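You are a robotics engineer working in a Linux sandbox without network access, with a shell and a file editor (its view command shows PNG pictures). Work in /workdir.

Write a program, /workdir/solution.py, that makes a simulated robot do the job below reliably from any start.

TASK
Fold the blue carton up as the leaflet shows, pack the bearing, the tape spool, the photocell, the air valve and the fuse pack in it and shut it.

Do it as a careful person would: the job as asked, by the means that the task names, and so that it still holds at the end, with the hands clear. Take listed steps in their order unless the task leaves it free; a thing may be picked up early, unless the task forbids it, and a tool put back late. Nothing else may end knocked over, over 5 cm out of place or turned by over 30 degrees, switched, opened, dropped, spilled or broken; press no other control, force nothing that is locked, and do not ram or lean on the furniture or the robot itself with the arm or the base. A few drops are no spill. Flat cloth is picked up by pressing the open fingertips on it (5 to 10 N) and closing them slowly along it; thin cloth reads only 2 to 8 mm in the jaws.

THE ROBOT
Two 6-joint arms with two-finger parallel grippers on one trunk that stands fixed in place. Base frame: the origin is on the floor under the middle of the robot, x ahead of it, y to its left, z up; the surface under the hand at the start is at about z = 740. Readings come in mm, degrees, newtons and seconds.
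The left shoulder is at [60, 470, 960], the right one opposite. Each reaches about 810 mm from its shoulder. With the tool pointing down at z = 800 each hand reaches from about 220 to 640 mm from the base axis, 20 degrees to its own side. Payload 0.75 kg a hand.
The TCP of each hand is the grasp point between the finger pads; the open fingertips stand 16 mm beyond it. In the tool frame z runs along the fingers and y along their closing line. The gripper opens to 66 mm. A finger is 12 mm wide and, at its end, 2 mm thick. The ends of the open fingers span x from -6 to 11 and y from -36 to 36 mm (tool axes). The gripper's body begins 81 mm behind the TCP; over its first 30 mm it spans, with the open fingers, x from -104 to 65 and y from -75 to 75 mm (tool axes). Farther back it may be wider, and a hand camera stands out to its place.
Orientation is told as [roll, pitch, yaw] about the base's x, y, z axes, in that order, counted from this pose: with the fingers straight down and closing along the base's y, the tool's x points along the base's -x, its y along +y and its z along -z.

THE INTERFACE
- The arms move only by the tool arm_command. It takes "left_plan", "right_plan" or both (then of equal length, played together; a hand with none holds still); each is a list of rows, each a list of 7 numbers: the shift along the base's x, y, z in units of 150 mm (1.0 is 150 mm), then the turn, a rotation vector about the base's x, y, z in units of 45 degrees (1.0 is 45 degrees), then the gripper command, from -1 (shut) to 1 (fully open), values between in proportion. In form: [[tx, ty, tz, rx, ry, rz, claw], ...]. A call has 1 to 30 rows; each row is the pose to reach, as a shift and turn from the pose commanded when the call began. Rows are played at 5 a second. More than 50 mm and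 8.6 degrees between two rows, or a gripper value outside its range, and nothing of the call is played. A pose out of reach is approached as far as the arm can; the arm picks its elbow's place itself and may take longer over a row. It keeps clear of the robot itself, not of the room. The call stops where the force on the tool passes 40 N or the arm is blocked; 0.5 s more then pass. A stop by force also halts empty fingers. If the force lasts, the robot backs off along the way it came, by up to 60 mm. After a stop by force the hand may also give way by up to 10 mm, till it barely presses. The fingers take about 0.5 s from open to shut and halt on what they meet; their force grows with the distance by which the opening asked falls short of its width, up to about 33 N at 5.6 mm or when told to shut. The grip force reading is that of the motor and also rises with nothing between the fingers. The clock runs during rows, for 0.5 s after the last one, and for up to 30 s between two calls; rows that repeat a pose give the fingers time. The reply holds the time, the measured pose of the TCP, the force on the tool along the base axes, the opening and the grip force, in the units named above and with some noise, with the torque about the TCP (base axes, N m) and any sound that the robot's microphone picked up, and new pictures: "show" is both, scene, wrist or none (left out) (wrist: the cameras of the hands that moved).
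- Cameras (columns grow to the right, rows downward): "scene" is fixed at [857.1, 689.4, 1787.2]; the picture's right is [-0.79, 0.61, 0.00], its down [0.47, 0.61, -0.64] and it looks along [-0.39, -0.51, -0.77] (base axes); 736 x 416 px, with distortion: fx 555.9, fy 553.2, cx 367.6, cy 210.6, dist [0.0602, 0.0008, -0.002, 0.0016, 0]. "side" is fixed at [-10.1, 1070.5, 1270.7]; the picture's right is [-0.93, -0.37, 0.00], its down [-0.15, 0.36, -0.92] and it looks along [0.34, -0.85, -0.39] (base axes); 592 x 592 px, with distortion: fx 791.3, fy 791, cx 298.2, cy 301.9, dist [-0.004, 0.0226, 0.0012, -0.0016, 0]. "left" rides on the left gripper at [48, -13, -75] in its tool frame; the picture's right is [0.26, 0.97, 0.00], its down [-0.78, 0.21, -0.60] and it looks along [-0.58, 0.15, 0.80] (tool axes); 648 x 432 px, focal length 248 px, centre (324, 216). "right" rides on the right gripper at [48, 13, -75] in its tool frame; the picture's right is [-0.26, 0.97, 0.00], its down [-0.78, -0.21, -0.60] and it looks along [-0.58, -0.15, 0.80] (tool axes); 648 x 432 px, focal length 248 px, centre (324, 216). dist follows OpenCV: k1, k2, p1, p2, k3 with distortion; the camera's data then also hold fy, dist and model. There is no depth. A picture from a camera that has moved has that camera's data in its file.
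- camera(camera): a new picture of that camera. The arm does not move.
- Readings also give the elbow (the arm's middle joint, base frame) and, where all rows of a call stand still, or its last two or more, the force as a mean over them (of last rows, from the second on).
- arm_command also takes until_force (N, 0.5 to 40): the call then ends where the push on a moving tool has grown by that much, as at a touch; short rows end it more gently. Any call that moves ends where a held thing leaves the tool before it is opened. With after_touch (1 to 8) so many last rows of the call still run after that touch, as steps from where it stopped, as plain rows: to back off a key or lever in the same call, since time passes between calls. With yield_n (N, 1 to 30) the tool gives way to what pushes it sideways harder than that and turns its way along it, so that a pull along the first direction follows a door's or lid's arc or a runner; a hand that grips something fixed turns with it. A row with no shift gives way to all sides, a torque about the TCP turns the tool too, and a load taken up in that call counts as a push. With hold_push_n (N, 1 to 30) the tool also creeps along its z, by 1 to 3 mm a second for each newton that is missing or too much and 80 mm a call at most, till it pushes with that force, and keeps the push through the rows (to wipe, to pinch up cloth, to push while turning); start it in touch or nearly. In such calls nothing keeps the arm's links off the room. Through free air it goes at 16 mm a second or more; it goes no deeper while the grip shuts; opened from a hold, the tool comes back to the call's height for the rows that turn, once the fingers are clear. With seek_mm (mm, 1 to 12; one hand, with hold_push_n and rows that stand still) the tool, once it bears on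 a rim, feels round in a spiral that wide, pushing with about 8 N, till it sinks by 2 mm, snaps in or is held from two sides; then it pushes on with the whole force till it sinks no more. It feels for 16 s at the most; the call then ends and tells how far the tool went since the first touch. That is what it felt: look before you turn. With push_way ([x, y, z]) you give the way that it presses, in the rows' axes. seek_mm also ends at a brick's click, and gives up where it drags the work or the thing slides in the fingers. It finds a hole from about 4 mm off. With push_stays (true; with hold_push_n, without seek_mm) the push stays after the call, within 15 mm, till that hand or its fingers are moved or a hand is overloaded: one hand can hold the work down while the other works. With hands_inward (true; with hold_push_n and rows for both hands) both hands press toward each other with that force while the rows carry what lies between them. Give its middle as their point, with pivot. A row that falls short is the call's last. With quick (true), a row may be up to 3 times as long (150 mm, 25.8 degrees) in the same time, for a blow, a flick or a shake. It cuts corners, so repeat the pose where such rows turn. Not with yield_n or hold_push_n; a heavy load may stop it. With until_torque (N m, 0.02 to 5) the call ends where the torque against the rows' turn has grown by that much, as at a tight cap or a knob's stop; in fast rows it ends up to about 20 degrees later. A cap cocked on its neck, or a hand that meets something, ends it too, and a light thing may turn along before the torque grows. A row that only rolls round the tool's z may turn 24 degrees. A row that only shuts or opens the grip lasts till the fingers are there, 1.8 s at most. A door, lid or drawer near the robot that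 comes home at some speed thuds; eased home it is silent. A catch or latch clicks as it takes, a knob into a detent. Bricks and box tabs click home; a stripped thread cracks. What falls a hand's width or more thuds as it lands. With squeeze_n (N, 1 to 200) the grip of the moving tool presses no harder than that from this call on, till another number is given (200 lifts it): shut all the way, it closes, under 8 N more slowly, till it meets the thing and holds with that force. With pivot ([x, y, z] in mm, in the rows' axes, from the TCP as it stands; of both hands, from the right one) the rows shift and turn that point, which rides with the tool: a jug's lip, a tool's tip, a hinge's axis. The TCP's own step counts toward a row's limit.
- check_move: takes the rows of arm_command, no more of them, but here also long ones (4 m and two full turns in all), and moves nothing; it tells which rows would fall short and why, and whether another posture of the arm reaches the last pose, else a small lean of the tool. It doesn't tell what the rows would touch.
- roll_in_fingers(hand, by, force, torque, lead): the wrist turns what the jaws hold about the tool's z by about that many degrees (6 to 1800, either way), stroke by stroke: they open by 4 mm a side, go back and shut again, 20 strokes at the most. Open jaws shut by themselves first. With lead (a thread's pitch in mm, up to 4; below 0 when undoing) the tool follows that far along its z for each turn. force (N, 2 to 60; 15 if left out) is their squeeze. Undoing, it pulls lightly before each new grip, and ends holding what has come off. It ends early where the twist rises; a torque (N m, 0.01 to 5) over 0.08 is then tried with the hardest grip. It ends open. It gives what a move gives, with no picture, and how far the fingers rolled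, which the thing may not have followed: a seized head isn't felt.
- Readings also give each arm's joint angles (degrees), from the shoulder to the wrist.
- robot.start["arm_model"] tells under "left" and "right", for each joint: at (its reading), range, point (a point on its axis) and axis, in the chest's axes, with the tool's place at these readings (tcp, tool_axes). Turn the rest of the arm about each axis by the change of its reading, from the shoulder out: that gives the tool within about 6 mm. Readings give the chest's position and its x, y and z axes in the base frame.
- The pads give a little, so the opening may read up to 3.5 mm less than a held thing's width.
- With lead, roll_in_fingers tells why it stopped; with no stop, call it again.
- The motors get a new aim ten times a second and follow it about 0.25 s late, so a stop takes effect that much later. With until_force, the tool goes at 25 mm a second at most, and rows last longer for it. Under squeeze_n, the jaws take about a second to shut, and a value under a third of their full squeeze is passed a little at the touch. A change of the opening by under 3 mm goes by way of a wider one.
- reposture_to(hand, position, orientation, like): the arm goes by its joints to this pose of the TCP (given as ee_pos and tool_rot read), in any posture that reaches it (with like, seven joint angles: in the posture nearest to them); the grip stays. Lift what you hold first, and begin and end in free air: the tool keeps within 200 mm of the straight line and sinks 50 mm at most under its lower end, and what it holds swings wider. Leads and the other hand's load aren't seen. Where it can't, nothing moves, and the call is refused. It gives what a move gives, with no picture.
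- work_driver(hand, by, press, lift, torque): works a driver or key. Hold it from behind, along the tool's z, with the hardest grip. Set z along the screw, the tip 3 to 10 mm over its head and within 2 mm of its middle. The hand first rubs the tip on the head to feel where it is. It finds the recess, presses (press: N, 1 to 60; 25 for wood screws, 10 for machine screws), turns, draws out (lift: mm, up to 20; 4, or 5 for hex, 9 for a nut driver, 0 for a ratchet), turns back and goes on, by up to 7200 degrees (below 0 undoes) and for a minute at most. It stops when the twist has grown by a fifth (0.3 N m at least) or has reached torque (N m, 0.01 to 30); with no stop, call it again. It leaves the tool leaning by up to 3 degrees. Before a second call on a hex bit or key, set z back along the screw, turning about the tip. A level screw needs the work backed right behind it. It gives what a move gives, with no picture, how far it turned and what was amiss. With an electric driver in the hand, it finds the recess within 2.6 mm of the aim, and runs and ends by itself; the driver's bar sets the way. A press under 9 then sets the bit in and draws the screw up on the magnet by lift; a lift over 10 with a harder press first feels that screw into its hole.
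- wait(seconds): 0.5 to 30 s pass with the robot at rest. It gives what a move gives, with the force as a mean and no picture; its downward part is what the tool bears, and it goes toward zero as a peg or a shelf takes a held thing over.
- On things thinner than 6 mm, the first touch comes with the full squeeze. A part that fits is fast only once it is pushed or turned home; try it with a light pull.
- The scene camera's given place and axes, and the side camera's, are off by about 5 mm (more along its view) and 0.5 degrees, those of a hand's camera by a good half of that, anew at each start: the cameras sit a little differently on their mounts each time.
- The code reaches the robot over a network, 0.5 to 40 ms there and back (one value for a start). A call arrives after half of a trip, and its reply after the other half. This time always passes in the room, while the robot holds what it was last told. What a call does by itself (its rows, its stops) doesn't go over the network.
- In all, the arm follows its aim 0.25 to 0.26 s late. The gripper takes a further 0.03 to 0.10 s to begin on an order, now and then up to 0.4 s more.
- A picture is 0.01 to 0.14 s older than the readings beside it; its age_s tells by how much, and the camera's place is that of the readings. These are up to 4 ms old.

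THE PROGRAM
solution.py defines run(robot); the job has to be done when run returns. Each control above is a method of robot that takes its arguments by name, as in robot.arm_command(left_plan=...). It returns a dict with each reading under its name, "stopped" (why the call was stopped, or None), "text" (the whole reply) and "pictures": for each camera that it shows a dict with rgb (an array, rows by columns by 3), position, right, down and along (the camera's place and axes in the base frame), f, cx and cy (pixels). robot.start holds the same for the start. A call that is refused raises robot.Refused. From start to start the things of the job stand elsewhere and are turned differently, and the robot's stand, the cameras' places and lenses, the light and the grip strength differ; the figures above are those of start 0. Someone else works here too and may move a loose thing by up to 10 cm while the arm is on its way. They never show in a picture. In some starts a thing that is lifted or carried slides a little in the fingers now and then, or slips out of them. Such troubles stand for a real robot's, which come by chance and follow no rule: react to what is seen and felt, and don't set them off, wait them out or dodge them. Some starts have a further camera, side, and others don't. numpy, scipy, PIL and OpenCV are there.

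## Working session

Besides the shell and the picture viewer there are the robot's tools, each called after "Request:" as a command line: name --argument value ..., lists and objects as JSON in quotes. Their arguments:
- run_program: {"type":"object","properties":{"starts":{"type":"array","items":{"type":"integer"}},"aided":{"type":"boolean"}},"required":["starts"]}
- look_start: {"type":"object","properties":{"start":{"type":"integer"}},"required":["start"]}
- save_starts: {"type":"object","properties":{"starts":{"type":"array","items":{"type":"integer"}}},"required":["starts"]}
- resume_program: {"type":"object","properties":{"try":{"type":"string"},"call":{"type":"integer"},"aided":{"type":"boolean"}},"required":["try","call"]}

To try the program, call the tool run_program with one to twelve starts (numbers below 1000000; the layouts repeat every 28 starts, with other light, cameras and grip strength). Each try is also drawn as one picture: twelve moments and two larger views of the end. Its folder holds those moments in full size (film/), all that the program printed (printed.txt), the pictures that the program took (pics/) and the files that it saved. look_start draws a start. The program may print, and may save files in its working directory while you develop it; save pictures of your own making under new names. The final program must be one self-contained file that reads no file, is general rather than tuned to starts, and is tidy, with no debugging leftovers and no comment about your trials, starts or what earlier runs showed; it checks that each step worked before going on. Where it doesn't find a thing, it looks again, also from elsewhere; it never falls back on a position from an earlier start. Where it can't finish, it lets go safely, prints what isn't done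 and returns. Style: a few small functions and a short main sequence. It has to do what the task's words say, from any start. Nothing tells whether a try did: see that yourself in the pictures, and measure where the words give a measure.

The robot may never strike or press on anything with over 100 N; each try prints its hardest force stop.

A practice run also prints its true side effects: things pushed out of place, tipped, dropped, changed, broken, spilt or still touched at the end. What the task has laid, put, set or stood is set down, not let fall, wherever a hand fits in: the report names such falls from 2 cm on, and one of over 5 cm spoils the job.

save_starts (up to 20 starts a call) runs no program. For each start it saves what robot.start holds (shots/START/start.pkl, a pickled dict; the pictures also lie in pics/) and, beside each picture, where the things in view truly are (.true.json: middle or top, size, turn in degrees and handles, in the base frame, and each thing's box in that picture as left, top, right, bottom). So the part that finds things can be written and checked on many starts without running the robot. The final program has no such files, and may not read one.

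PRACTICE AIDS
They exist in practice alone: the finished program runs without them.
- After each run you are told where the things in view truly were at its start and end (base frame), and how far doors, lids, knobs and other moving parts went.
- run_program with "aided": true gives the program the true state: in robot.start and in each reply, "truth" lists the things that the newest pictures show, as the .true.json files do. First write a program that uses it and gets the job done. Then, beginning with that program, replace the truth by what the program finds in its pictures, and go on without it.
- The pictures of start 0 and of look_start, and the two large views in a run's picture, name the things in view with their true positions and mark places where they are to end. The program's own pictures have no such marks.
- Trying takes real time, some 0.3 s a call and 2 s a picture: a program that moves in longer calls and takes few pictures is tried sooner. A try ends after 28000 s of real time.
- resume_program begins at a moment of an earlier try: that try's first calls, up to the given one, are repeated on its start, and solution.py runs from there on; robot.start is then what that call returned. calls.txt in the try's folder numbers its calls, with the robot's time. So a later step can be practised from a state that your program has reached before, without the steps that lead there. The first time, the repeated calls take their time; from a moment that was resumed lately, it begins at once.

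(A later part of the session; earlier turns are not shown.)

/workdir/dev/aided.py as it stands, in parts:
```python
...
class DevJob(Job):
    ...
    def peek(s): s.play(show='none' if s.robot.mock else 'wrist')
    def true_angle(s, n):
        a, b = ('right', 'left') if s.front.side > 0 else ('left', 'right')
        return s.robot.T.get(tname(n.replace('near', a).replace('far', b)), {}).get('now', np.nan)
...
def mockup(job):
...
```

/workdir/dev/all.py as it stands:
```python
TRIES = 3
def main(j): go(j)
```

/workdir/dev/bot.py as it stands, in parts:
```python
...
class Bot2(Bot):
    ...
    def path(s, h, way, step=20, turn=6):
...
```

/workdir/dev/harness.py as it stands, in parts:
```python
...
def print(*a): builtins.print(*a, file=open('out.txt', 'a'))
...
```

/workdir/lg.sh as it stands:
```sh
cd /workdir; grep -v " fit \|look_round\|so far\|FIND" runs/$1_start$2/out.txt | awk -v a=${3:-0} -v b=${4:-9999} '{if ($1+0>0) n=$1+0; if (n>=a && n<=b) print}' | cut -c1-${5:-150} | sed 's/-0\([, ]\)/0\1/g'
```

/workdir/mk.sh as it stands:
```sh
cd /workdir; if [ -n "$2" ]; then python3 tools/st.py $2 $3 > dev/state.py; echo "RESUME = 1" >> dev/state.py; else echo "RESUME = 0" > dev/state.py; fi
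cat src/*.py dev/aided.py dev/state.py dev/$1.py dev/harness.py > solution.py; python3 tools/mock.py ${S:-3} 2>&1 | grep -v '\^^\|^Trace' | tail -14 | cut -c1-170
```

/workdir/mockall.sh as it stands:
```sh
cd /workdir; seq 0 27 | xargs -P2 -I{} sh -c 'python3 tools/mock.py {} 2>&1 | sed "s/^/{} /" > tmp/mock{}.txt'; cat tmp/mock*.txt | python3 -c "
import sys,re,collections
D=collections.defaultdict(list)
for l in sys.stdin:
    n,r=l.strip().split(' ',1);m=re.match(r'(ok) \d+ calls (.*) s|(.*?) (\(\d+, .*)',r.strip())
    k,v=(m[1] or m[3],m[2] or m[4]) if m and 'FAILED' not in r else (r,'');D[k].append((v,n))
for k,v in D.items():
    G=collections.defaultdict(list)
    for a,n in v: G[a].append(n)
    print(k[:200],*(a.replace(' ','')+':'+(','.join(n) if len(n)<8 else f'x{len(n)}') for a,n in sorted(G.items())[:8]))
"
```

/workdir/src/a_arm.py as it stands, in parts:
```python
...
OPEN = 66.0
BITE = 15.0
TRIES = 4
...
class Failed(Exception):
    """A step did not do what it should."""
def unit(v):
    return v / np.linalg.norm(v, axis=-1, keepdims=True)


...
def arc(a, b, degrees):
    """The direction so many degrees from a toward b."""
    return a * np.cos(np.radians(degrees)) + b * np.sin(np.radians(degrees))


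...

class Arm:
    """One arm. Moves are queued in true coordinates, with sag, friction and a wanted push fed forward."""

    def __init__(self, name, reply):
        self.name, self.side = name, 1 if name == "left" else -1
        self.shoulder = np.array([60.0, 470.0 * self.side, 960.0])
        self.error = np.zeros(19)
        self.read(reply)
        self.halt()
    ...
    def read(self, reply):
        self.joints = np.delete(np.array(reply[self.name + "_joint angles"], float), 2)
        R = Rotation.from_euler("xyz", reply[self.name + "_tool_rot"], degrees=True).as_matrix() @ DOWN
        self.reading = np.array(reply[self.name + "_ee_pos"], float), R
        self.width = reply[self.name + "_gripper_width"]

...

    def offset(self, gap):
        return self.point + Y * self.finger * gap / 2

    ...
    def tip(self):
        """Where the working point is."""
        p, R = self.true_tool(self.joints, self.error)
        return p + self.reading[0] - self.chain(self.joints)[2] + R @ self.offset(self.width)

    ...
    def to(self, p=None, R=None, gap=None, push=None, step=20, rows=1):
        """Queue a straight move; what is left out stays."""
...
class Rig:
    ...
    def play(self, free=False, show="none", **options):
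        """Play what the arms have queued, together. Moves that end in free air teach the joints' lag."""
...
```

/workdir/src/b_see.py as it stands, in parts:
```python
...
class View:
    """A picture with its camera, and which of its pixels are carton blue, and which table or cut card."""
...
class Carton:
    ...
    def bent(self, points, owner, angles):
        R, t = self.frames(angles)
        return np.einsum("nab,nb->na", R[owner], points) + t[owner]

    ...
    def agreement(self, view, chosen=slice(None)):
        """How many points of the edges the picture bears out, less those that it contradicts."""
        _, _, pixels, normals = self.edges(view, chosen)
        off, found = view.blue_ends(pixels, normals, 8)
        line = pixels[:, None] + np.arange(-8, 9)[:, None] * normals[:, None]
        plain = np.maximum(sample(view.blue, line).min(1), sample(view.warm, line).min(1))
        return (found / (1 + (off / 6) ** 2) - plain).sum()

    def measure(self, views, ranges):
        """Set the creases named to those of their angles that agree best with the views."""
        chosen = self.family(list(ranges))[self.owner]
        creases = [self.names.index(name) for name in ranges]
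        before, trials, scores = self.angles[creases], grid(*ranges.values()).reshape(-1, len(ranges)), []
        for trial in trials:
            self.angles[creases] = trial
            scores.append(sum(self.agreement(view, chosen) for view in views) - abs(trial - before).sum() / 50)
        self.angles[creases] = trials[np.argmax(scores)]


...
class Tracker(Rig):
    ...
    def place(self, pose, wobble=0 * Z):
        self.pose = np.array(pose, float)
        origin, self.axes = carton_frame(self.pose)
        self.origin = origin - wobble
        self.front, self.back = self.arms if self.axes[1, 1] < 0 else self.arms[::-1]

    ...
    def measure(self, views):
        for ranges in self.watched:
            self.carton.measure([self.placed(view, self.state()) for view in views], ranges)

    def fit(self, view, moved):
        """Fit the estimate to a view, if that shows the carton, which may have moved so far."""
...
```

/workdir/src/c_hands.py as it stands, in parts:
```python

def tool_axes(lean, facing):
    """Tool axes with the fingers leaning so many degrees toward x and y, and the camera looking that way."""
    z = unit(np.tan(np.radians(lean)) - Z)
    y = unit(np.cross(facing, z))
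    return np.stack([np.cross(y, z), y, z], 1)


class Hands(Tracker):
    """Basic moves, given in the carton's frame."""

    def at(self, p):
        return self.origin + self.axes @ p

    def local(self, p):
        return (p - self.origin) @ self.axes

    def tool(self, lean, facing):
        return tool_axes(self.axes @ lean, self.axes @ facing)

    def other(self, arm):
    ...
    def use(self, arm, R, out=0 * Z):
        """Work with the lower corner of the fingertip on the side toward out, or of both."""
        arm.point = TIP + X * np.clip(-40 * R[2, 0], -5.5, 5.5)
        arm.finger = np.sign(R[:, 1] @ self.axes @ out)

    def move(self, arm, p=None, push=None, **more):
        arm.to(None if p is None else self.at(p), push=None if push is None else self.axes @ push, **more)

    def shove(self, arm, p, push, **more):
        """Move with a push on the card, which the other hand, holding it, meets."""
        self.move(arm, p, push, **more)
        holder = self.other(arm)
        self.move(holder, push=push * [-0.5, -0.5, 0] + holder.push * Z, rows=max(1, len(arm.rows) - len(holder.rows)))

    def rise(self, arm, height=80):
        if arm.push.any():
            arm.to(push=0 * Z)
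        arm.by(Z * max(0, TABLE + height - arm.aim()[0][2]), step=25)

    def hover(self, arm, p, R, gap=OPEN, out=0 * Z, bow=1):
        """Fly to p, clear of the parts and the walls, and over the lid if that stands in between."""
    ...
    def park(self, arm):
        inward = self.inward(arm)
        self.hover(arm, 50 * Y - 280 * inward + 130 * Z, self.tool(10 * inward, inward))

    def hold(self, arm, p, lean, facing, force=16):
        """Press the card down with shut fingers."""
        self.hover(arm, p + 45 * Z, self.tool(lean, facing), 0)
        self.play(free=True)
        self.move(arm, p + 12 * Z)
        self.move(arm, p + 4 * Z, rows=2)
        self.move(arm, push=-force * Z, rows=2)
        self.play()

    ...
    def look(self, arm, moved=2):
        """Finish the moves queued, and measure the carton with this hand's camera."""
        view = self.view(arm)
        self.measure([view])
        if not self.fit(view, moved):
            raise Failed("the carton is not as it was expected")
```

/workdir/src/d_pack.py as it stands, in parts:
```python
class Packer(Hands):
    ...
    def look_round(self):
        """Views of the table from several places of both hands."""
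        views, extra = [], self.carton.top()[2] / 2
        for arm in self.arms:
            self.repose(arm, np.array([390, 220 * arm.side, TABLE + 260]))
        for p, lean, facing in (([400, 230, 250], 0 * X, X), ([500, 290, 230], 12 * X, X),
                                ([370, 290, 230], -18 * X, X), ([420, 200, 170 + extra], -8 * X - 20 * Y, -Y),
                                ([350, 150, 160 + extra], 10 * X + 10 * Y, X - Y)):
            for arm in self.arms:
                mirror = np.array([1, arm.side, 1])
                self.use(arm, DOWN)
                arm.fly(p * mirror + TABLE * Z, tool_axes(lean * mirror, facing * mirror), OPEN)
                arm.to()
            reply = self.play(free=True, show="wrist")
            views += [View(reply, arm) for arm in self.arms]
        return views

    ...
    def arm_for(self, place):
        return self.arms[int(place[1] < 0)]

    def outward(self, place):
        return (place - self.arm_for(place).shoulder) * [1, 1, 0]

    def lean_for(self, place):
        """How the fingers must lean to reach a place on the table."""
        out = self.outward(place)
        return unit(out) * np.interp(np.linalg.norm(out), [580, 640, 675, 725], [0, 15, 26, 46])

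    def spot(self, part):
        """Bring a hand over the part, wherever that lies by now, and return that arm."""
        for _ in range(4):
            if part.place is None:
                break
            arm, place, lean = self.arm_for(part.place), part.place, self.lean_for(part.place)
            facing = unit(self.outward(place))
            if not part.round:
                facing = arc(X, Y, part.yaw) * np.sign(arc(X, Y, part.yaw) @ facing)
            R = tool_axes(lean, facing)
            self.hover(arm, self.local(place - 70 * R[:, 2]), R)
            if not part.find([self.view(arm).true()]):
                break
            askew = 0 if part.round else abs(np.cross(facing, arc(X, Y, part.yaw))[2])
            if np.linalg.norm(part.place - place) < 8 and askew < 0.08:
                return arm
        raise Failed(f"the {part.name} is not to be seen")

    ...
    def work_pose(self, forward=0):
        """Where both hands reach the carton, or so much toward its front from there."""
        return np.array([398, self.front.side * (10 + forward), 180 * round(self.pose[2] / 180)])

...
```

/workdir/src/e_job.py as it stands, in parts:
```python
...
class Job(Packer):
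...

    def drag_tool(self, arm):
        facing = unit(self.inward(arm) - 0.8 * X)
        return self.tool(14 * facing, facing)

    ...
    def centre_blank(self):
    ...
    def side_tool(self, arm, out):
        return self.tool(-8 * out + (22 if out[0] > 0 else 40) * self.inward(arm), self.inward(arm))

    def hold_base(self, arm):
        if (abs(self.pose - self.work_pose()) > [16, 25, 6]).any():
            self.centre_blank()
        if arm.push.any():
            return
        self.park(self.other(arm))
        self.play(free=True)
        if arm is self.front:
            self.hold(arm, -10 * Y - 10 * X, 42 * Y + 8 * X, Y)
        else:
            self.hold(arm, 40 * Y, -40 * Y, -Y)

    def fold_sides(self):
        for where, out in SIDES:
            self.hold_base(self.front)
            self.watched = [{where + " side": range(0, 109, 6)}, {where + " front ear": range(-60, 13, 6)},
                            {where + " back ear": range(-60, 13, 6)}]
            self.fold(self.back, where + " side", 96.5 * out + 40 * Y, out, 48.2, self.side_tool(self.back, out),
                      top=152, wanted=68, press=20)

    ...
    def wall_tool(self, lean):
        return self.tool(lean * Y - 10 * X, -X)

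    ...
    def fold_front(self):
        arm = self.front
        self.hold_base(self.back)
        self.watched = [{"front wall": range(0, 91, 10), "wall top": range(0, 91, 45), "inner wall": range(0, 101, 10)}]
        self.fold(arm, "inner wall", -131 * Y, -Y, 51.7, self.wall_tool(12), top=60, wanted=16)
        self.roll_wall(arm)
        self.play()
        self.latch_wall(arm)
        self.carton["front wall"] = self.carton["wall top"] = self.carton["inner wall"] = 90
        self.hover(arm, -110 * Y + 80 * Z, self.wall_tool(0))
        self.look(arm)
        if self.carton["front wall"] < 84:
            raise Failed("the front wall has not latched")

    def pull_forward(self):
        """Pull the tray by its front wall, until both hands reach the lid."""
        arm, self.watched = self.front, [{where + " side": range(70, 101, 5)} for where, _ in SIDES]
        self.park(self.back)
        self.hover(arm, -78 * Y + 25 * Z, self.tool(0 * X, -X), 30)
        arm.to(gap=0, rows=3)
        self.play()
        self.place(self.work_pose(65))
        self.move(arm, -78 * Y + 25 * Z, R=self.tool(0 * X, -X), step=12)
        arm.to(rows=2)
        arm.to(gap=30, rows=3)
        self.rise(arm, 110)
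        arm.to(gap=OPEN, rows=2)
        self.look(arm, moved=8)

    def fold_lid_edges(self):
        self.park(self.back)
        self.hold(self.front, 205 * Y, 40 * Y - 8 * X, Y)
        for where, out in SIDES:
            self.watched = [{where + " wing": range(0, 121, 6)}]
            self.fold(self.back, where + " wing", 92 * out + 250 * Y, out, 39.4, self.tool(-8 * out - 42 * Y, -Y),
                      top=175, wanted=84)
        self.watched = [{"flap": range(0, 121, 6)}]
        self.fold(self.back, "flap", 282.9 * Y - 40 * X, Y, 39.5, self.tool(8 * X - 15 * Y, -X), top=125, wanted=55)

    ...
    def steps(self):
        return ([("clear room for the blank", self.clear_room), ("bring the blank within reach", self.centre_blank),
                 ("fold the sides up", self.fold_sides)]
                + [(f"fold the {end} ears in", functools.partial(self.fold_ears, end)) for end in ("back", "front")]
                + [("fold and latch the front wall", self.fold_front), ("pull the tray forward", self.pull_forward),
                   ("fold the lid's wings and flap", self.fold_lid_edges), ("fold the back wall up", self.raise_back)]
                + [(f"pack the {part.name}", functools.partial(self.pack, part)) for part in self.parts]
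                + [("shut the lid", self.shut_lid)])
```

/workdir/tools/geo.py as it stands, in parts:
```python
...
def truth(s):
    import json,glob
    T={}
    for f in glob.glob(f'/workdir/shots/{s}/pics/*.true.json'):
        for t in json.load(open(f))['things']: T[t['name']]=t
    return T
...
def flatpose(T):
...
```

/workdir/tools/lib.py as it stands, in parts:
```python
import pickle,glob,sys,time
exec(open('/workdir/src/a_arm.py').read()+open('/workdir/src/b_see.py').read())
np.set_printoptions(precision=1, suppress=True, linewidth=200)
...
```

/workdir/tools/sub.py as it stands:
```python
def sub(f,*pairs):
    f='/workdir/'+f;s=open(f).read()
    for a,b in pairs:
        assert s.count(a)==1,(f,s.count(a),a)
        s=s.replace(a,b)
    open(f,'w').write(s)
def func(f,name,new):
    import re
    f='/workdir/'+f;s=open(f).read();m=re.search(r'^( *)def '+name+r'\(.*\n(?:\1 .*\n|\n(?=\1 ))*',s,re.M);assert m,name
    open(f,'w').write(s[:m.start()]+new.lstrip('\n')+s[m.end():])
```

```bash
cd /workdir && grep -v "FIT" $(ls -d runs/* | tail -1)/out.txt | grep -v "^[0-9]* trial" | cut -c1-260
```

```text
26 main [392, 2, 741, -180, 0]
T 22 8 0 [-1.6  1.2  0.3] | 15: -3.2,0.4 a13.3 s-0.1 | 13: -3.6,0.8 a13.8 s-0.1 | 11: -3.6,1.0 a14.1 s-0.1 | 9: -3.7,1.1 a14.7 s-0.2 | 7: -3.8,1.3 a14.9 s-0.1 | 5: -3.8,1.4 a15.0 s-0.1 | 3: -16.8,1.9 a0.0 s17.9
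T 22 8 6 [-1.4  0.6  0.2] | 15: -1.5,0.4 a12.9 s-0.3 | 13: -2.1,0.8 a13.8 s-0.4 | 11: -2.3,0.8 a14.6 s-0.3 | 9: -2.4,0.9 a15.0 s-0.5 | 7: -2.4,0.9 a15.1 s-0.5 | 5: -18.0,3.3 a1.2 s16.7
T 22 14 4 [-1.2  1.1  0.2] | 15: -1.2,-0.3 a16.0 s-0.8 | 13: -1.5,-0.2 a16.3 s-0.8 | 11: -1.5,-0.1 a16.6 s-0.8 | 9: -1.8,0.2 a16.9 s-0.8 | 7: -1.8,0.3 a17.2 s-0.9 | 5: -1.8,0.4 a17.5 s-1.0 | 3: -1.8,0.3 a17.6 s-0.9
55 main rs=4
T 0 8 0 [-0.5  1.   0.2] | 15: -1.3,-0.2 a17.2 s-3.2 | 13: -1.9,0.0 a18.2 s-3.0 | 11: -2.0,0.1 a18.8 s-3.1 | 9: -1.9,0.3 a19.4 s-3.2 | 7: -1.9,0.4 a19.8 s-3.3 | 5: -2.0,0.5 a20.1 s-3.2 | 3: -2.1,0.4 a20.8 s-3.1
65 main rs=6
T 0 14 0 [-0.9  2.1  0.1] | 15: -2.6,-0.4 a22.0 s-5.0 | 13: -3.2,-0.2 a22.9 s-5.2 | 11: -3.3,-0.1 a23.2 s-5.3 | 9: -3.3,-0.0 a23.4 s-5.3 | 7: -3.2,0.3 a24.0 s-5.3 | 5: -3.3,0.3 a24.4 s-5.3 | 3: -3.2,0.6 a24.6 s-5.4
75 main rs=9
T 32 8 0 [-1.6  1.   0. ] | 15: -4.6,-0.5 a28.1 s-7.6 | 13: -5.0,-0.3 a28.9 s-7.7 | 11: -4.8,-0.3 a29.3 s-7.4 | 9: -5.5,-0.9 a30.2 s-7.8 | 7: -5.4,-0.8 a30.5 s-7.6 | 5: -5.6,-1.0 a31.1 s-7.7 | 3: -5.7,-0.9 a31.2 s-7.8
85 main [398, 3, 741, -179, 0] rs=14
T 32 14 0 [-3.   2.   0.2] | 15: -9.0,-0.7 a39.2 s-11.1 | 13: -13.8,-0.5 a46.6 s-13.2 | 11: -16.4,-0.5 a50.5 s-14.7 | 9: -16.6,-0.5 a50.8 s-14.8 | 7: -17.2,-0.3 a51.4 s-14.5 | 5: -17.4,-0.5 a52.1 s-14.6 | 3: -14.8,-0.9 a49.3 s-13.7
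95 main [399, 3, 741, -180, 0] rs=26
T 22 8 -5 [-5.5  3.   1.7] | 15: -25.1,2.1 a72.5 s-24.6 | 13: -25.9,2.5 a74.1 s-24.6 | 11: -26.0,2.7 a74.5 s-24.6 | 9: -26.1,2.9 a74.5 s-24.6 | 7: -25.1,2.8 a73.2 s-24.6 | 5: -21.0,1.6 a68.4 s-23.4 | 3: -16.4,-0.6 a63.1 s-21.5
105 main rs=39
T 10 8 -5 [-29.2  11.2   3.1] | 15: -4.4,2.9 a79.9 s-42.8 | 13: -4.5,3.0 a79.9 s-42.5 | 11: -4.5,3.4 a79.9 s-41.9 | 9: -4.5,3.5 a79.9 s-41.7 | 7: -3.8,3.8 a78.5 s-40.8 | 5: -3.3,4.0 a77.9 s-40.2 | 3: -2.9,3.3 a77.7 s-39.1
clock 179.6
```

```bash
cd /workdir && cat > dev/h3.py <<'E'
def trial(j, arm, out, width, edge, R, bite, stops, both):
    j.use(arm, R, out); j.move(arm, edge + 6 * out + 20 * Z, R=R)
    j.move(arm, edge + 6 * out, step=10); j.move(arm, push=-8 * Z, rows=2); j.play()
    edge = edge.copy(); edge[2] = j.local(arm.tip())[2]
    j.shove(arm, edge, -3 * Z - bite * out, rows=5); j.shove(arm, edge, -1 * Z - bite * out, rows=2); j.peek()
    slack = j.local(arm.tip()) - edge; o = [str(slack)]
    def go(angle): (j.shove if both else j.move)(arm, edge + slack + width * (arc(out, Z, angle) - out), 220 / width * min(1, angle / 13) * arc(Z, -out, angle) - bite * arc(out, Z, angle))
    for angle in (0, 4, 8, 12, 16, 20):
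        go(angle)
        if angle not in stops: continue
        j.peek(); d = j.local(arm.tip()) - edge - slack; a = j.true_angle('near side')
        o.append(f'| {angle}: {d[0]:.1f},{d[1]:.1f} a{a:.1f} s{d[2]-width*np.sin(np.radians(a)):.1f}')
        if d @ out < -15: break
    j.shove(arm, edge + 22 * Z, 0 * Z, rows=2)
    return o
def main(j):
    if j.robot.mock: mockup(j)
    arm = j.back; j.robot.verbose = False; j.watched = []
    for k in ((15, (0, 4, 8, 12, 16, 20), 1), (15, (20,), 1), (15, (20,), 0), (10, (20,), 0), (10, (20,), 1), (8, (20,), 0)):
        j.hover(arm, 151*X+40*Y+72*Z, j.side_tool(arm, X), out=X); j.look(arm, 4)
        print('T', *k, *trial(j, arm, X, 48.2, np.array([144.7, 40, 1.]), j.side_tool(arm, X), *k))
E
sh mk.sh h3 050_start3 23
```

```text
ok 52 calls 46 s
```

Request:
resume_program --try "050_start3" --call 23 --aided true

```text
start 3: the program ran to its end; ended at 113 s after 29 calls; force stops 0; side effects: kit box is still touched; kit box right side is still touched; picture: runs/055_start3/film.png
truly, at the start (base frame, mm): blue carton middle [396.0, 20.0, 741.0], turned 173.0 degrees; bearing middle [374.0, 360.0, 749.0], turned -137.0 degrees; blue carton inside top [396.0, 19.0, 743.0], turned 173.0 degrees; tape spool middle [529.0, 282.0, 749.0], turned 66.0 degrees; photocell middle [266.0, 235.0, 749.0], turned -103.0 degrees; air valve middle [468.0, -368.0, 750.0], turned -5.0 degrees; fuse pack middle [299.0, -407.0, 749.0], turned -82.0 degrees; blue carton right front ear middle [291.0, 142.0, 741.0], turned to -0.0 degrees (shut 90.0, open 0.0); blue carton front wall middle [410.0, 125.0, 741.0], turned to -0.0 degrees (shut 90.0, open 0.0); blue carton wall top middle [414.0, 152.0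, 741.0], turned to -0.0 degrees (shut 90.0, open 0.0); blue carton inner wall middle [417.0, 179.0, 741.0], turned to 0.0 degrees (shut 90.0, open 0.0); blue carton right side middle [277.0, 36.0, 741.0], turned to 0.0 degrees (shut 90.0, open 0.0); blue carton right lid wing middle [260.0, -173.0, 741.0], turned to 0.0 degrees (shut 90.0, open 0.0); blue carton lid middle [370.0, -184.0, 741.0], turned to 0.0 degrees (shut 90.0, open 0.0); blue carton back wall middle [383.0, -85.0, 741.0], turned to -0.0 degrees (shut 90.0, open 0.0); blue carton right back ear middle [263.0, -68.0, 741.0], turned to 0.0 degrees (shut 90.0, open 0.0)
truly, at the end (base frame, mm): blue carton middle [405.0, 5.0, 741.0], turned -173.0 degrees; bearing middle [374.0, 360.0, 749.0], turned -137.0 degrees; blue carton inside top [405.0, 3.0, 743.0], turned -173.0 degrees; tape spool middle [529.0, 282.0, 749.0], turned 66.0 degrees; photocell middle [266.0, 235.0, 749.0], turned -103.0 degrees; air valve middle [472.0, -403.0, 750.0], turned -3.0 degrees; fuse pack middle [299.0, -407.0, 749.0], turned -82.0 degrees; blue carton right side middle [287.0, -9.0, 751.0], turned to 22.7 degrees (shut 90.0, open 0.0); blue carton right back ear middle [300.0, -114.0, 751.0], turned to 0.2 degrees (shut 90.0, open 0.0); blue carton front wall middle [393.0, 110.0, 742.0], turned to 0.2 degrees (shut 90.0, open 0.0); blue carton left side middle [525.0, 19.0, 742.0], turned to 0.3 degrees (shut 90.0, open 0.0); blue carton wall top middle [390.0, 137.0, 742.0], turned to -0.0 degrees (shut 90.0, open 0.0); blue carton back wall middle [418.0, -101.0, 742.0], turned to 0.1 degrees (shut 90.0, open 0.0); blue carton right front ear middle [275.0, 97.0, 751.0], turned to 0.0 degrees (shut 90.0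, open 0.0); blue carton left front ear middle [512.0, 125.0, 742.0], turned to 0.1 degrees (shut 90.0, open 0.0); blue carton inner wall middle [386.0, 163.0, 742.0], turned to -0.0 degrees (shut 90.0, open 0.0)
truly, parts that move: blue carton right front ear turns from 90 (shut) to 0 (open) degrees: -0 at the start, -0 to -0 on the way, 0 at the end; blue carton front wall turns from 90 (shut) to 0 (open) degrees: -0 at the start, -0 to 0.2 on the way, 0.2 at the end; blue carton wall top turns from 90 (shut) to 0 (open) degrees: -0 at the start, -0 to -0 on the way, -0 at the end; blue carton inner wall turns from 90 (shut) to 0 (open) degrees: 0 at the start, 0 to 0 on the way, -0 at the end; blue carton right side turns from 90 (shut) to 0 (open) degrees: 0 at the start, 0 to 22.7 on the way, 22.7 at the end; blue carton right lid wing turns from 90 (shut) to 0 (open) degrees: 0 at the start, 0 to 0 on the way, 0 at the end; blue carton lid turns from 90 (shut) to 0 (open) degrees: 0 at the start, 0 to 0 on the way, 0 at the end; blue carton back wall turns from 90 (shut) to 0 (open) degrees: -0 at the start, -0 to 0.1 on the way, 0.1 at the end
```

```bash
cd /workdir && cat $(ls -d runs/* | tail -1)/out.txt | grep -v "^[0-9]* trial rs" | cut -c1-260
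```

```text
24 main [391, 3, 741, -180, 0]
24 FIT r ok (140, 140) pose 398,5,181 err 7,2,1 wob -0,0,0
26 trial [393, 2, 741, -179, 0]
28 trial [395, 2, 741, -179, 0]
29 trial [396, 2, 741, -178, 0] rs=4
30 trial [397, 3, 741, -178, 0] rs=8
31 trial [398, 3, 741, -178, 0] rs=11
32 trial [398, 3, 741, -177, 0] rs=14
T 15 (0, 4, 8, 12, 16, 20) 1 [-1.8  1.5  0.3] | 0: -0.2,0.2 a0.0 s-0.1 | 4: -3.1,2.4 a0.6 s-0.3 | 8: -3.9,2.7 a3.9 s-0.1 | 12: -6.0,2.9 a8.1 s-0.3 | 16: -7.3,3.7 a11.3 s-0.5 | 20: -8.0,4.4 a13.8 s-0.2
33 main [399, 3, 741, -177, 0] rs=0
33 FIT r ok (140, 140) pose 405,6,183 err 6,3,-0 wob -0,-0,0
36 trial [401, 3, 741, -176, 0] rs=15
T 15 (20,) 1 [-1.1  0.8  0.3] | 20: -4.0,1.6 a15.3 s-0.4
37 main [401, 4, 741, -176, 0] rs=1
37 FIT r ok (141, 141) pose 407,7,184 err 6,3,0 wob -0,-0,-0
39 trial [402, 4, 741, -176, 0]
40 trial [404, 4, 741, -174, 0] rs=16
T 15 (20,) 0 [-1.5  1.7  0.2] | 20: -4.2,2.8 a15.6 s-0.9
41 main rs=1
41 FIT r ok (141, 141) pose 410,7,186 err 6,3,0 wob -0,-0,-0
44 trial [405, 4, 741, -174, 0] rs=18
T 10 (20,) 0 [-1.   1.2  0.1] | 20: -2.6,0.5 a18.2 s-1.3
45 main rs=3
45 FIT r ok (142, 141) pose 411,8,187 err 6,4,1 wob -0,-0,-0
T 10 (20,) 1 [-0.3  2.2  0.2] | 20: -2.4,-0.2 a20.2 s-2.3
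49 main [405, 4, 741, -173, 0] rs=4
49 FIT r ok (142, 141) pose 411,9,187 err 6,5,-0 wob 0,-0,-0
52 trial [405, 5, 741, -173, 0] rs=23
T 8 (20,) 0 [-1.2  0.9  0.2] | 20: -2.9,-0.5 a22.7 s-3.9
clock 112.9
```

```bash
cd /workdir && python3 - <<'E'
exec(open('tools/sub.py').read())
sub('dev/h3.py',("for angle in (0, 4, 8, 12, 16, 20):","for angle in (0, 4, 8, 12, 16, 20, 24, 31, 38, 45):"),
("((15, (0, 4, 8, 12, 16, 20), 1), (15, (20,), 1), (15, (20,), 0), (10, (20,), 0), (10, (20,), 1), (8, (20,), 0))","((15, (24, 31, 38, 45), 1),)"),("if d @ out < -15: break","if a < 5: break"))
E
sh mk.sh h3 050_start3 23; python3 - <<'E'
import pickle,numpy as np
np.set_printoptions(precision=1,suppress=True,linewidth=200)
L={e['n']:e for e in pickle.load(open('/workdir/runs/050_start3/log.pkl','rb'))}
for n in (25,26):
    k=L[n]['kw'];print(np.hstack([np.array(k['right_plan']),np.array(k['left_plan'])])*np.tile([150]*3+[45]*3+[1],2), L[n]['r']['clock']-L[n-1]['r']['clock'])
E
```

```text
ok 27 calls 7 s
[[ 12.9   1.2   5.    0.8  -0.6  -0.9   1.   -5.   -2.7  -0.8   0.1   0.2  -0.6  -1. ]
 [ 22.5  -1.    7.4   1.1  -1.   -1.6   1.  -10.1  -5.3  -1.7   0.2   0.5  -1.1  -1. ]
 [ 32.4  -3.3   9.9   1.5  -1.4  -2.4   1.  -15.1  -7.9  -2.5   0.3   0.7  -1.7  -1. ]
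 [ 42.2  -5.8  12.4   1.8  -1.8  -3.1   1.  -20.2 -10.4  -3.3   0.3   0.9  -2.2  -1. ]
 [ 52.   -8.5  14.9   2.2  -2.3  -3.8   1.  -25.3 -12.9  -4.1   0.4   1.1  -2.8  -1. ]
 [ 52.4  -7.9  16.    2.3  -2.3  -3.9   1.  -25.3 -12.9  -4.1   0.4   1.1  -2.8  -1. ]
 [ 52.7  -7.3  17.1   2.5  -2.4  -4.    1.  -25.3 -12.9  -4.1   0.4   1.1  -2.8  -1. ]] 1.8999999999999915
[[ 0.2 -2.7  7.1  0.5 -0.3 -0.1  1.  -0.  -0.   0.  -0.  -0.   0.  -1. ]
 [ 1.5 -2.1 14.   0.7 -0.6 -0.2  1.  -0.1 -0.1 -0.   0.   0.  -0.  -1. ]
 [ 3.1 -1.2 18.6  0.8 -0.7 -0.2  1.  -0.4 -0.2 -0.1  0.   0.  -0.  -1. ]
 [ 5.8  0.3 24.1  1.2 -1.  -0.3  1.  -0.9 -0.4 -0.1  0.   0.  -0.1 -1. ]
 [ 7.8  1.3 28.1  1.3 -1.2 -0.3  1.  -1.2 -0.5 -0.2  0.   0.1 -0.1 -1. ]
 [ 8.4  0.5 30.1  1.1 -1.1 -0.2  1.  -1.1 -0.5 -0.2  0.   0.  -0.1 -1. ]
 [ 8.9 -0.1 32.   0.9 -1.  -0.1  1.  -1.  -0.5 -0.2  0.   0.  -0.1 -1. ]
 [ 9.9 -1.  35.   0.6 -1.   0.2  1.  -0.4 -0.2 -0.1  0.   0.  -0.  -1. ]
 [10.9 -1.6 37.6  0.2 -0.9  0.8  1.   0.6  0.3  0.1 -0.  -0.   0.1 -1. ]
 [12.  -1.9 39.7 -0.1 -0.7  1.1  1.   2.   0.9  0.3 -0.  -0.1  0.2 -1. ]] 2.6000000000000085
```

Request:
resume_program --try "050_start3" --call 23 --aided true

```text
start 3: the program ran to its end; ended at 71 s after 4 calls; force stops 0; side effects: kit box is still touched; picture: runs/056_start3/film.png
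truly, at the start (base frame, mm): blue carton middle [396.0, 20.0, 741.0], turned 173.0 degrees; bearing middle [374.0, 360.0, 749.0], turned -137.0 degrees; blue carton inside top [396.0, 19.0, 743.0], turned 173.0 degrees; tape spool middle [529.0, 282.0, 749.0], turned 66.0 degrees; photocell middle [266.0, 235.0, 749.0], turned -103.0 degrees; air valve middle [468.0, -368.0, 750.0], turned -5.0 degrees; fuse pack middle [299.0, -407.0, 749.0], turned -82.0 degrees; blue carton right front ear middle [291.0, 142.0, 741.0], turned to -0.0 degrees (shut 90.0, open 0.0); blue carton front wall middle [410.0, 125.0, 741.0], turned to -0.0 degrees (shut 90.0, open 0.0); blue carton wall top middle [414.0, 152.0, 741.0], turned to -0.0 degrees (shut 90.0, open 0.0); blue carton inner wall middle [417.0, 179.0, 741.0], turned to 0.0 degrees (shut 90.0, open 0.0); blue carton right side middle [277.0, 36.0, 741.0], turned to 0.0 degrees (shut 90.0, open 0.0); blue carton right lid wing middle [260.0, -173.0, 741.0], turned to 0.0 degrees (shut 90.0, open 0.0); blue carton lid middle [370.0, -184.0, 741.0], turned to 0.0 degrees (shut 90.0, open 0.0); blue carton back wall middle [383.0, -85.0, 741.0], turned to -0.0 degrees (shut 90.0, open 0.0); blue carton right back ear middle [263.0, -68.0, 741.0], turned to 0.0 degrees (shut 90.0, open 0.0)
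truly, at the end (base frame, mm): blue carton middle [398.0, 2.0, 741.0], turned -177.0 degrees; bearing middle [374.0, 360.0, 749.0], turned -137.0 degrees; blue carton inside top [398.0, 1.0, 743.0], turned -177.0 degrees; tape spool middle [529.0, 282.0, 749.0], turned 66.0 degrees; photocell middle [266.0, 235.0, 749.0], turned -103.0 degrees; air valve middle [472.0, -403.0, 750.0], turned -3.0 degrees; fuse pack middle [299.0, -407.0, 749.0], turned -82.0 degrees; blue carton right back ear middle [283.0, -109.0, 742.0], turned to 0.2 degrees (shut 90.0, open 0.0); blue carton right side middle [278.0, -4.0, 741.0], turned to 0.0 degrees (shut 90.0, open 0.0); blue carton front wall middle [393.0, 108.0, 742.0], turned to 0.0 degrees (shut 90.0, open 0.0); blue carton back wall middle [403.0, -103.0, 742.0], turned to 0.1 degrees (shut 90.0, open 0.0); blue carton left side middle [519.0, 8.0, 742.0], turned to 0.3 degrees (shut 90.0, open 0.0); blue carton wall top middle [391.0, 135.0, 742.0], turned to -0.0 degrees (shut 90.0, open 0.0); blue carton left front ear middle [513.0, 116.0, 742.0], turned to 0.1 degrees (shut 90.0, open 0.0); blue carton inner wall middle [390.0, 162.0, 742.0], turned to -0.0 degrees (shut 90.0, open 0.0); blue carton right front ear middle [272.0, 104.0, 742.0], turned to 0.1 degrees (shut 90.0, open 0.0)
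truly, parts that move: blue carton right front ear turns from 90 (shut) to 0 (open) degrees: -0 at the start, -0 to 0.1 on the way, 0.1 at the end; blue carton front wall turns from 90 (shut) to 0 (open) degrees: -0 at the start, -0 to -0 on the way, 0 at the end; blue carton wall top turns from 90 (shut) to 0 (open) degrees: -0 at the start, -0 to -0 on the way, -0 at the end; blue carton inner wall turns from 90 (shut) to 0 (open) degrees: 0 at the start, 0 to 0 on the way, -0 at the end; blue carton right side turns from 90 (shut) to 0 (open) degrees: 0 at the start, 0 to 0.1 on the way, 0 at the end; blue carton right lid wing turns from 90 (shut) to 0 (open) degrees: 0 at the start, 0 to 0 on the way, 0 at the end; blue carton lid turns from 90 (shut) to 0 (open) degrees: 0 at the start, 0 to 0 on the way, 0 at the end; blue carton back wall turns from 90 (shut) to 0 (open) degrees: -0 at the start, -0 to 0.1 on the way, 0.1 at the end
```

```bash
cd /workdir && cat $(ls -d runs/* | tail -1)/out.txt | grep -v "^[0-9]* trial rs" | cut -c1-260
```

```text
24 main [391, 3, 741, -180, 0]
24 FIT r ok (140, 140) pose 398,5,181 err 7,2,1 wob -0,0,0
26 trial [392, 2, 741, -179, 0]
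27 trial [398, 2, 741, -177, 0]
T 15 (24, 31, 38, 45) 1 [-1.4  0.9  0.4] | 24: -51.8,20.2 a0.0 s22.7
clock 71.1
```

```bash
cd /workdir && sh lg.sh 050 8 0 60 120 | grep -A22 "STEP 1" | grep -v "FIT l" | sed 's/ w[0-9]*\/[0-9]*//g'; sh lg.sh 050 0 0 60 120 | grep -A16 "STEP 1" | grep -v "FIT l"| sed 's/ w[0-9]*\/[0-9]*//g'; python3 - <<'E'
import sys;sys.path[:0]=['/workdir/tools','/workdir/dev']
import geo,numpy as np
for n in range(28):
    x,y,a=geo.flatpose(geo.truth(n));print(f"{n}:{x:.0f},{y:.0f},{np.degrees(a)%360:.0f}",end='  ')
E
```

```text
8 STEP 1 bring the blank within reach 13.9
9 centre_blank r 29,198,90 e 2,-2,0 F -4,-6,-2 l 59,-30,89 e -1,0,-1 F 7,-4,1
9 FIT r ok (191, 187) pose 465,2,166 err 3,-2,-1 wob 0,0,0
10 drag r 26,201,4 e -2,1,-1 F 2,1,16 l 61,-31,5 e 1,-1,0 F 1,-1,20
11 drag r 24,201,4 e -2,0,0 F -6,-3,4 l 50,-38,5 e -10,-7,0 F -7,5,5
12 drag r 25,203,4 e -3,2,0 F -5,-2,6 l 55,-36,5 e -16,-12,0 F -1,-6,7
13 drag r 25,203,3 e -3,4,0 F -2,1,5 l 56,-35,5 e -20,-15,0 F 2,-15,19
14 centre_blank r 9,200,88 e 1,0,-2 F 0,-2,-5 l 10,-29,88 e 2,1,-2 F 5,-7,1 [422, 8, 742, 173, 0]
14 FIT r ok (192, 189) pose 425,5,173 err 3,-3,0 wob 0,0,0
15 drag r 8,200,4 e 0,0,-1 F -2,-1,12 l 8,-29,5 e 0,1,0 F 3,-2,17
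16 drag r 8,200,3 e 0,1,0 F 4,3,13 l -1,-35,5 e -9,-5,1 F -8,8,3
17 drag r 8,200,3 e -1,1,0 F 4,3,16 l 2,-35,5 e -15,-11,0 F -8,6,4
18 drag r 8,200,3 e -1,2,0 F 2,4,16 l 3,-35,5 e -19,-16,0 F 3,-13,16
19 centre_blank r 8,200,88 e 0,0,-2 F -1,0,-5 l 5,-29,90 e -3,1,0 F 0,1,-4 [416, 10, 742, 174, 0]
19 FIT r ok (184, 182) pose 419,7,174 err 3,-3,0 wob 0,0,0
20 drag r 9,200,3 e 1,0,-1 F 2,1,18 l 9,-31,5 e 1,-1,0 F 8,-7,18
21 drag r 8,200,4 e -1,0,0 F 5,4,18 l 1,-35,5 e -8,-4,1 F -9,8,2
22 drag r 8,200,4 e -1,0,0 F 2,0,11 l 6,-35,5 e -11,-9,0 F -8,5,2
23 drag r 8,201,4 e -2,0,0 F -4,-1,8 l 6,-35,5 e -14,-13,0 F 4,-14,19
24 centre_blank r 8,203,88 e 0,3,-2 F 0,-1,-5 l 7,-29,93 e -1,1,3 F -2,2,-4 [413, 11, 742, 175, 0]
13 STEP 1 bring the blank within reach 42.1
14 centre_blank r -24,196,92 e 0,-4,2 F -1,-2,3 l 62,-31,91 e 2,-1,1 F 8,-3,2
14 FIT r ok (96, 96) pose 456,33,154 err 4,0,0 wob 0,0,-0
15 drag r -25,202,4 e -2,2,-1 F 0,0,16 l 61,-29,4 e 1,1,0 F 0,-1,18
16 drag r -15,192,4 e 10,-10,0 F 10,3,18 l 48,-40,4 e -13,-10,0 F 0,-8,8
17 drag r -22,195,4 e 14,-17,0 F 12,0,18 l 50,-33,4 e -24,-14,0 F -1,-11,16
18 drag r -27,201,4 e 12,-18,0 F 2,-6,10 l 73,-22,5 e -12,-7,1 F -8,6,6
19 centre_blank r 8,201,89 e 0,1,-1 F -6,-4,-2 l 8,-30,90 e 0,0,0 F 5,-6,0 [427, 17, 742, 170, 0]
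19 FIT r ok (173, 171) pose 431,16,170 err 4,-1,0 wob 0,0,0
20 drag r 7,200,4 e -1,0,-1 F 1,2,14 l 10,-30,4 e 2,0,-1 F 12,-9,18
21 drag r 11,192,4 e 5,-7,0 F -3,-5,6 l -2,-39,4 e -12,-9,1 F -10,7,5
22 drag r 9,200,4 e 7,-7,0 F -3,-6,7 l 12,-28,4 e -9,-7,0 F 1,-5,8
23 drag r 9,200,3 e 9,-7,-1 F 10,3,17 l 12,-27,4 e -6,-5,0 F -3,2,6
24 centre_blank r 10,201,86 e 2,1,-4 F 0,0,-5 l 9,-29,88 e 1,1,-2 F 1,0,-5 [415, 9, 742, 173, 0]
0:452,33,154  1:382,-70,194  2:472,-19,176  3:396,20,173  4:400,98,163  5:385,78,147  6:440,74,183  7:405,77,161  8:462,4,167  9:365,149,176  10:436,-68,195  11:322,102,159  12:407,11,198  13:410,84,195  14:369,-33,177  15:400,68,180  16:403,-19,175  17:472,41,164  18:409,70,169  19:369,85,161  20:381,-75,8  21:392,117,159  22:493,41,165  23:477,-56,185  24:432,118,164  25:382,-17,191  26:495,-214,22  27:415,121,188  
```

```bash
cd /workdir && python3 - <<'E'
exec(open('tools/sub.py').read())
f='src/e_job.py'
func(f,'drag_tool','''
    def reaching(self, p):
        return tool_axes(self.lean_for(self.at(p)), self.outward(self.at(p)))
''')
func(f,'drag','''
    def slide(self, goal):
        """Cage the flat blank between two fingertips in opposite notches, and move it."""
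        pairs = [{self.front: np.array([98 * sign, -142, 1]), self.back: np.array([-110 * sign, 141, 1])} for sign in (1, -1)]
        notches = min(pairs, key=lambda pair: max(np.linalg.norm(self.at(p) - arm.shoulder) for arm, p in pair.items()))
        for arm, p in notches.items():
            self.hover(arm, p + 80 * Z, arm.reaching(self.at(p)), bow=0)
        self.look(*self.arms, moved=4)
        for arm, p in notches.items():
            self.move(arm, p * [1.15, 1.07, 20], gap=0, rows=4)
            self.move(arm, p * [1.15, 1.07, 1], rows=2)
            self.move(arm, push=-6 * Z, rows=2)
            self.move(arm, p, -4 * Z - unit(p), rows=3)
        for pose in np.linspace(self.pose, goal, int(abs(goal - self.pose) @ [1, 1, 3] / 12) + 2):
            self.place(pose)
            for arm, p in notches.items():
                self.move(arm, p, R=arm.reaching(self.at(p)))
        self.play()
        for arm, p in notches.items():
            self.move(arm, 1.02 * p, -Z, rows=2)
            self.move(arm, 1.1 * p + 30 * Z, 0 * Z)
            self.move(arm, p + 80 * Z, gap=OPEN)
        self.look(*self.arms, moved=8)

    def pull(self, goal):
        """Move the carton by its near side, once that stands."""
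        arm, p = self.front, 97 * X - 20 * Y + 25 * Z
        self.park(self.back)
        self.play(free=True)
        self.hover(arm, p, self.tool(15 * Y, Y), 40)
        arm.to(gap=0, rows=3)
        self.play()
        self.place(goal)
        self.move(arm, p, R=self.tool(15 * Y, Y), step=12)
        arm.to(rows=2)
        arm.to(gap=OPEN, rows=3)
        self.rise(arm, 110)
        self.look(arm, moved=8)
''')
func(f,'centre_blank','''
    def centre(self, forward=0):
        """Bring the carton to where both hands reach it."""
        for _ in range(4):
            if (abs(self.pose - self.work_pose(forward)) < [10, 16, 3.5]).all():
                return
            (self.slide if self.carton["near side"] < 60 else self.pull)(self.work_pose(forward))
        raise Failed("the carton does not come along")
''')
func(f,'sweep','''
    def sweep(self, arm, hinge, out, width, start, top, force, press):
        """Turn a panel up with one fingertip, which bites on its cut edge and then rolls round it."""
        edge, slack = hinge + width * out + Z, 0 * Z
        self.move(arm, edge + 6 * out + 20 * Z)
        if start < 40:
            self.move(arm, edge + 6 * out, step=10)
            self.move(arm, push=-8 * Z, rows=2)
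            self.play()
            edge[2] = self.local(arm.tip())[2]
            self.shove(arm, edge, -3 * Z - BITE * force * out, rows=4)
            self.shove(arm, edge, -1 * Z - BITE * force * out)
            self.play()
            start, slack = 0, self.local(arm.tip()) - edge

        def tip(angle):
            return (edge + slack * max(0, 1 - angle / 90) + width * (arc(out, Z, angle) - out)
                    + np.interp(angle, [50, 90], [0, 1]) * (1.5 * arc(out, Z, angle - 90) - 4 * arc(out, Z, angle)))
        for angle in [*range(0, 24, 4), *np.linspace(24, top, (top - 24) // 7 + 1)][6 * (start > 0):]:
            biting = np.interp(angle, [45, 85, 110], [BITE * force * (start == 0), -2, 0])
            self.shove(arm, tip(angle), force * min(1, angle / 13) * arc(Z, -out, min(angle, 155))
                       - biting * arc(out, Z, angle), gap=np.interp(angle, [50, 100], [OPEN, 30]))
        self.peek()
        self.move(arm, push=self.local(self.origin + arm.push) + press * arc(Z, -out, 155), rows=3)
        self.peek()
        self.shove(arm, tip(0.8 * top), -biting / 2 * arc(out, Z, top))
        for angle in (0.65 * top, 0.5 * top):
            self.shove(arm, tip(angle), 0 * Z)
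        self.move(arm, tip(0.5 * top) + 10 * out)
''')
func(f,'fold','''
    def fold(self, arm, name, hinge, out, width, R, top, wanted, force, press=0):
        """Pry a panel up and bend it over, until it springs back no farther than to the angle wanted."""
        for _ in range(5):
            self.hover(arm, hinge + (width + 6) * out + 72 * Z, R, out=out)
            self.look(arm, moved=3)
            if self.carton[name] >= wanted:
                return
            self.sweep(arm, hinge, out, width, self.carton[name], top, force, press)
            self.carton[name] = wanted
        raise Failed(f"the {name} does not stay up")
''')
func(f,'pull_forward','')
sub(f,('''        if (abs(self.pose - self.work_pose()) > [16, 25, 6]).any():
            self.centre_blank()
''','''        self.centre()
'''),("-10 * Y - 10 * X, 42","10 * Y - 10 * X, 42"),("wanted=68, press=20","wanted=68, force=5, press=14"),
('''[{"front wall": range(0, 91, 10), "wall top": range(0, 91, 45), "inner wall": range(0, 101, 10)}]
        self.fold(arm, "inner wall", -131 * Y, -Y, 51.7, self.wall_tool(12), top=60, wanted=16)
''','''[{"front wall": range(0, 91, 4)}]
        self.fold(arm, "front wall", -81.6 * Y, -Y, 101.1, self.wall_tool(12), top=50, wanted=11, force=3.4)
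        self.watched = [{"front wall": range(30, 91, 10), "wall top": range(30, 91, 30), "inner wall": range(30, 121, 15)}]
'''),
("self.pull_forward),","lambda: self.centre(65)),"),("self.centre_blank),","self.centre),"),
("self.hold(self.front, 205 * Y","self.hold(self.front, 222 * Y"),("wanted=84)","wanted=84, force=5.5)"),("wanted=55)","wanted=55, force=6.2)"),("282.9 * Y - 40 * X","282.9 * Y - 25 * X"),
('''    def reaching(self, p):
        return tool_axes(self.lean_for(self.at(p)), self.outward(self.at(p)))

''',''),("\n\n\n    def fold_lid_edges","\n\n    def fold_lid_edges"))
sub('src/a_arm.py',("BITE = 15.0","BITE = 2.25"),('''    def offset(self, gap):''','''    def outward(self, place):
        return (place - self.shoulder) * [1, 1, 0]

    def lean_for(self, place):
        """How the fingers must lean to reach a place on the table."""
        out = self.outward(place)
        return unit(out) * np.interp(np.linalg.norm(out), [560, 640, 675, 725], [0, 17, 28, 46])

    def reaching(self, place):
        return tool_axes(self.lean_for(place), self.outward(place))

    def offset(self, gap):'''),('''class Arm:''','''def tool_axes(lean, facing):
    """Tool axes with the fingers leaning so many degrees toward x and y, and the camera looking that way."""
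    z = unit(np.tan(np.radians(lean)) - Z)
    y = unit(np.cross(facing, z))
    return np.stack([np.cross(y, z), y, z], 1)


class Arm:'''))
func('src/c_hands.py','tool_axes','')
func('src/c_hands.py','look','''
    def look(self, *arms, moved=2):
        """Finish the moves queued, and measure the carton with these hands' cameras."""
        reply = self.play(free=True, show="wrist")
        views = [View(reply, arm) for arm in arms]
        self.measure(views)
        if not all(self.fit(view, moved * (view is views[0])) for view in views):
            raise Failed("the carton is not as it was expected")
''')
sub('src/c_hands.py',("\n\n\n\nclass Hands","\n\nclass Hands"),("force=16","force=15"),("[-0.5, -0.5, 0]","[-0.6, -0.6, 0]"))
f='src/d_pack.py'
func(f,'outward','');func(f,'lean_for','')
s=open(f).read().replace('self.lean_for','arm.lean_for').replace('self.outward','arm.outward').replace("\n\n\n\n    def spot","\n\n    def spot");open(f,'w').write(s)
sub(f,("arm, place, lean = self.arm_for(part.place), part.place, arm.lean_for(part.place)","arm, place = self.arm_for(part.place), part.place"),("R = tool_axes(lean, facing)\n            self.hover(arm, self.local(place","R = tool_axes(arm.lean_for(place), facing)\n            self.hover(arm, self.local(place"),("arm.lean_for(part.place)) > 3","arm.outward(part.place)) > 590"))
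sub('src/b_see.py',("            scores.append(sum(self.agreement(view, chosen) for view in views) - abs(trial - before).sum() / 50)",
"""            sunk = max(0, -4 - self.bent(self.points, self.owner, self.angles)[chosen, 2].min())
            scores.append(sum(self.agreement(view, chosen) for view in views) - abs(trial - before).sum() / 50 - 3 * sunk)"""))
E
sh mk.sh all && sh mockall.sh
```

```text
ok 136 calls 397 s
  fold_lid_edges.fold.sweep hands (8, (6, 6))
  fold_lid_edges.fold hands (9, (6, 0))
ok 381:25 384:17 388:20 391:6 392:16 394:22 395:8 396:12
fold_lid_edges.fold.sweep hands (8,(6,6)):x28
fold_lid_edges.fold hands (9,(1,6)):20,26 (9,(6,0)):x26
centre.slide right platform (0,0):11,19 (0,5):21 (5,4):4,9
centre.slide left platform (5,4):20
```

```bash
cd /workdir && python3 - <<'E'
exec(open('tools/sub.py').read())
sub('src/e_job.py',("np.linalg.norm(self.at(p) - arm.shoulder) for","arm.strain(self.at(p)) for"),("222 * Y","217 * Y"))
sub('src/a_arm.py',('''    def lean_for(self, place):''','''    def strain(self, place):
        """How far a place lies beyond easy reach, or too near the robot's stand."""
        return max(np.linalg.norm(self.outward(place)) - 590, 320 - place[0])

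    def lean_for(self, place):'''))
E
echo "def main(j): go(j, 1)" > dev/h4.py; sh mk.sh h4 && sh mockall.sh; printf "TRIES = 2\ndef main(j): go(j)\n" > dev/all.py;  sh mk.sh all
```

```text
ok 16 calls 31 s
ok 20:20,25,7 21:17,6,8 22:22,23 31:3 32:12,14,15,16 33:10,2 34:18,5 35:0,24
ok 136 calls 397 s
```

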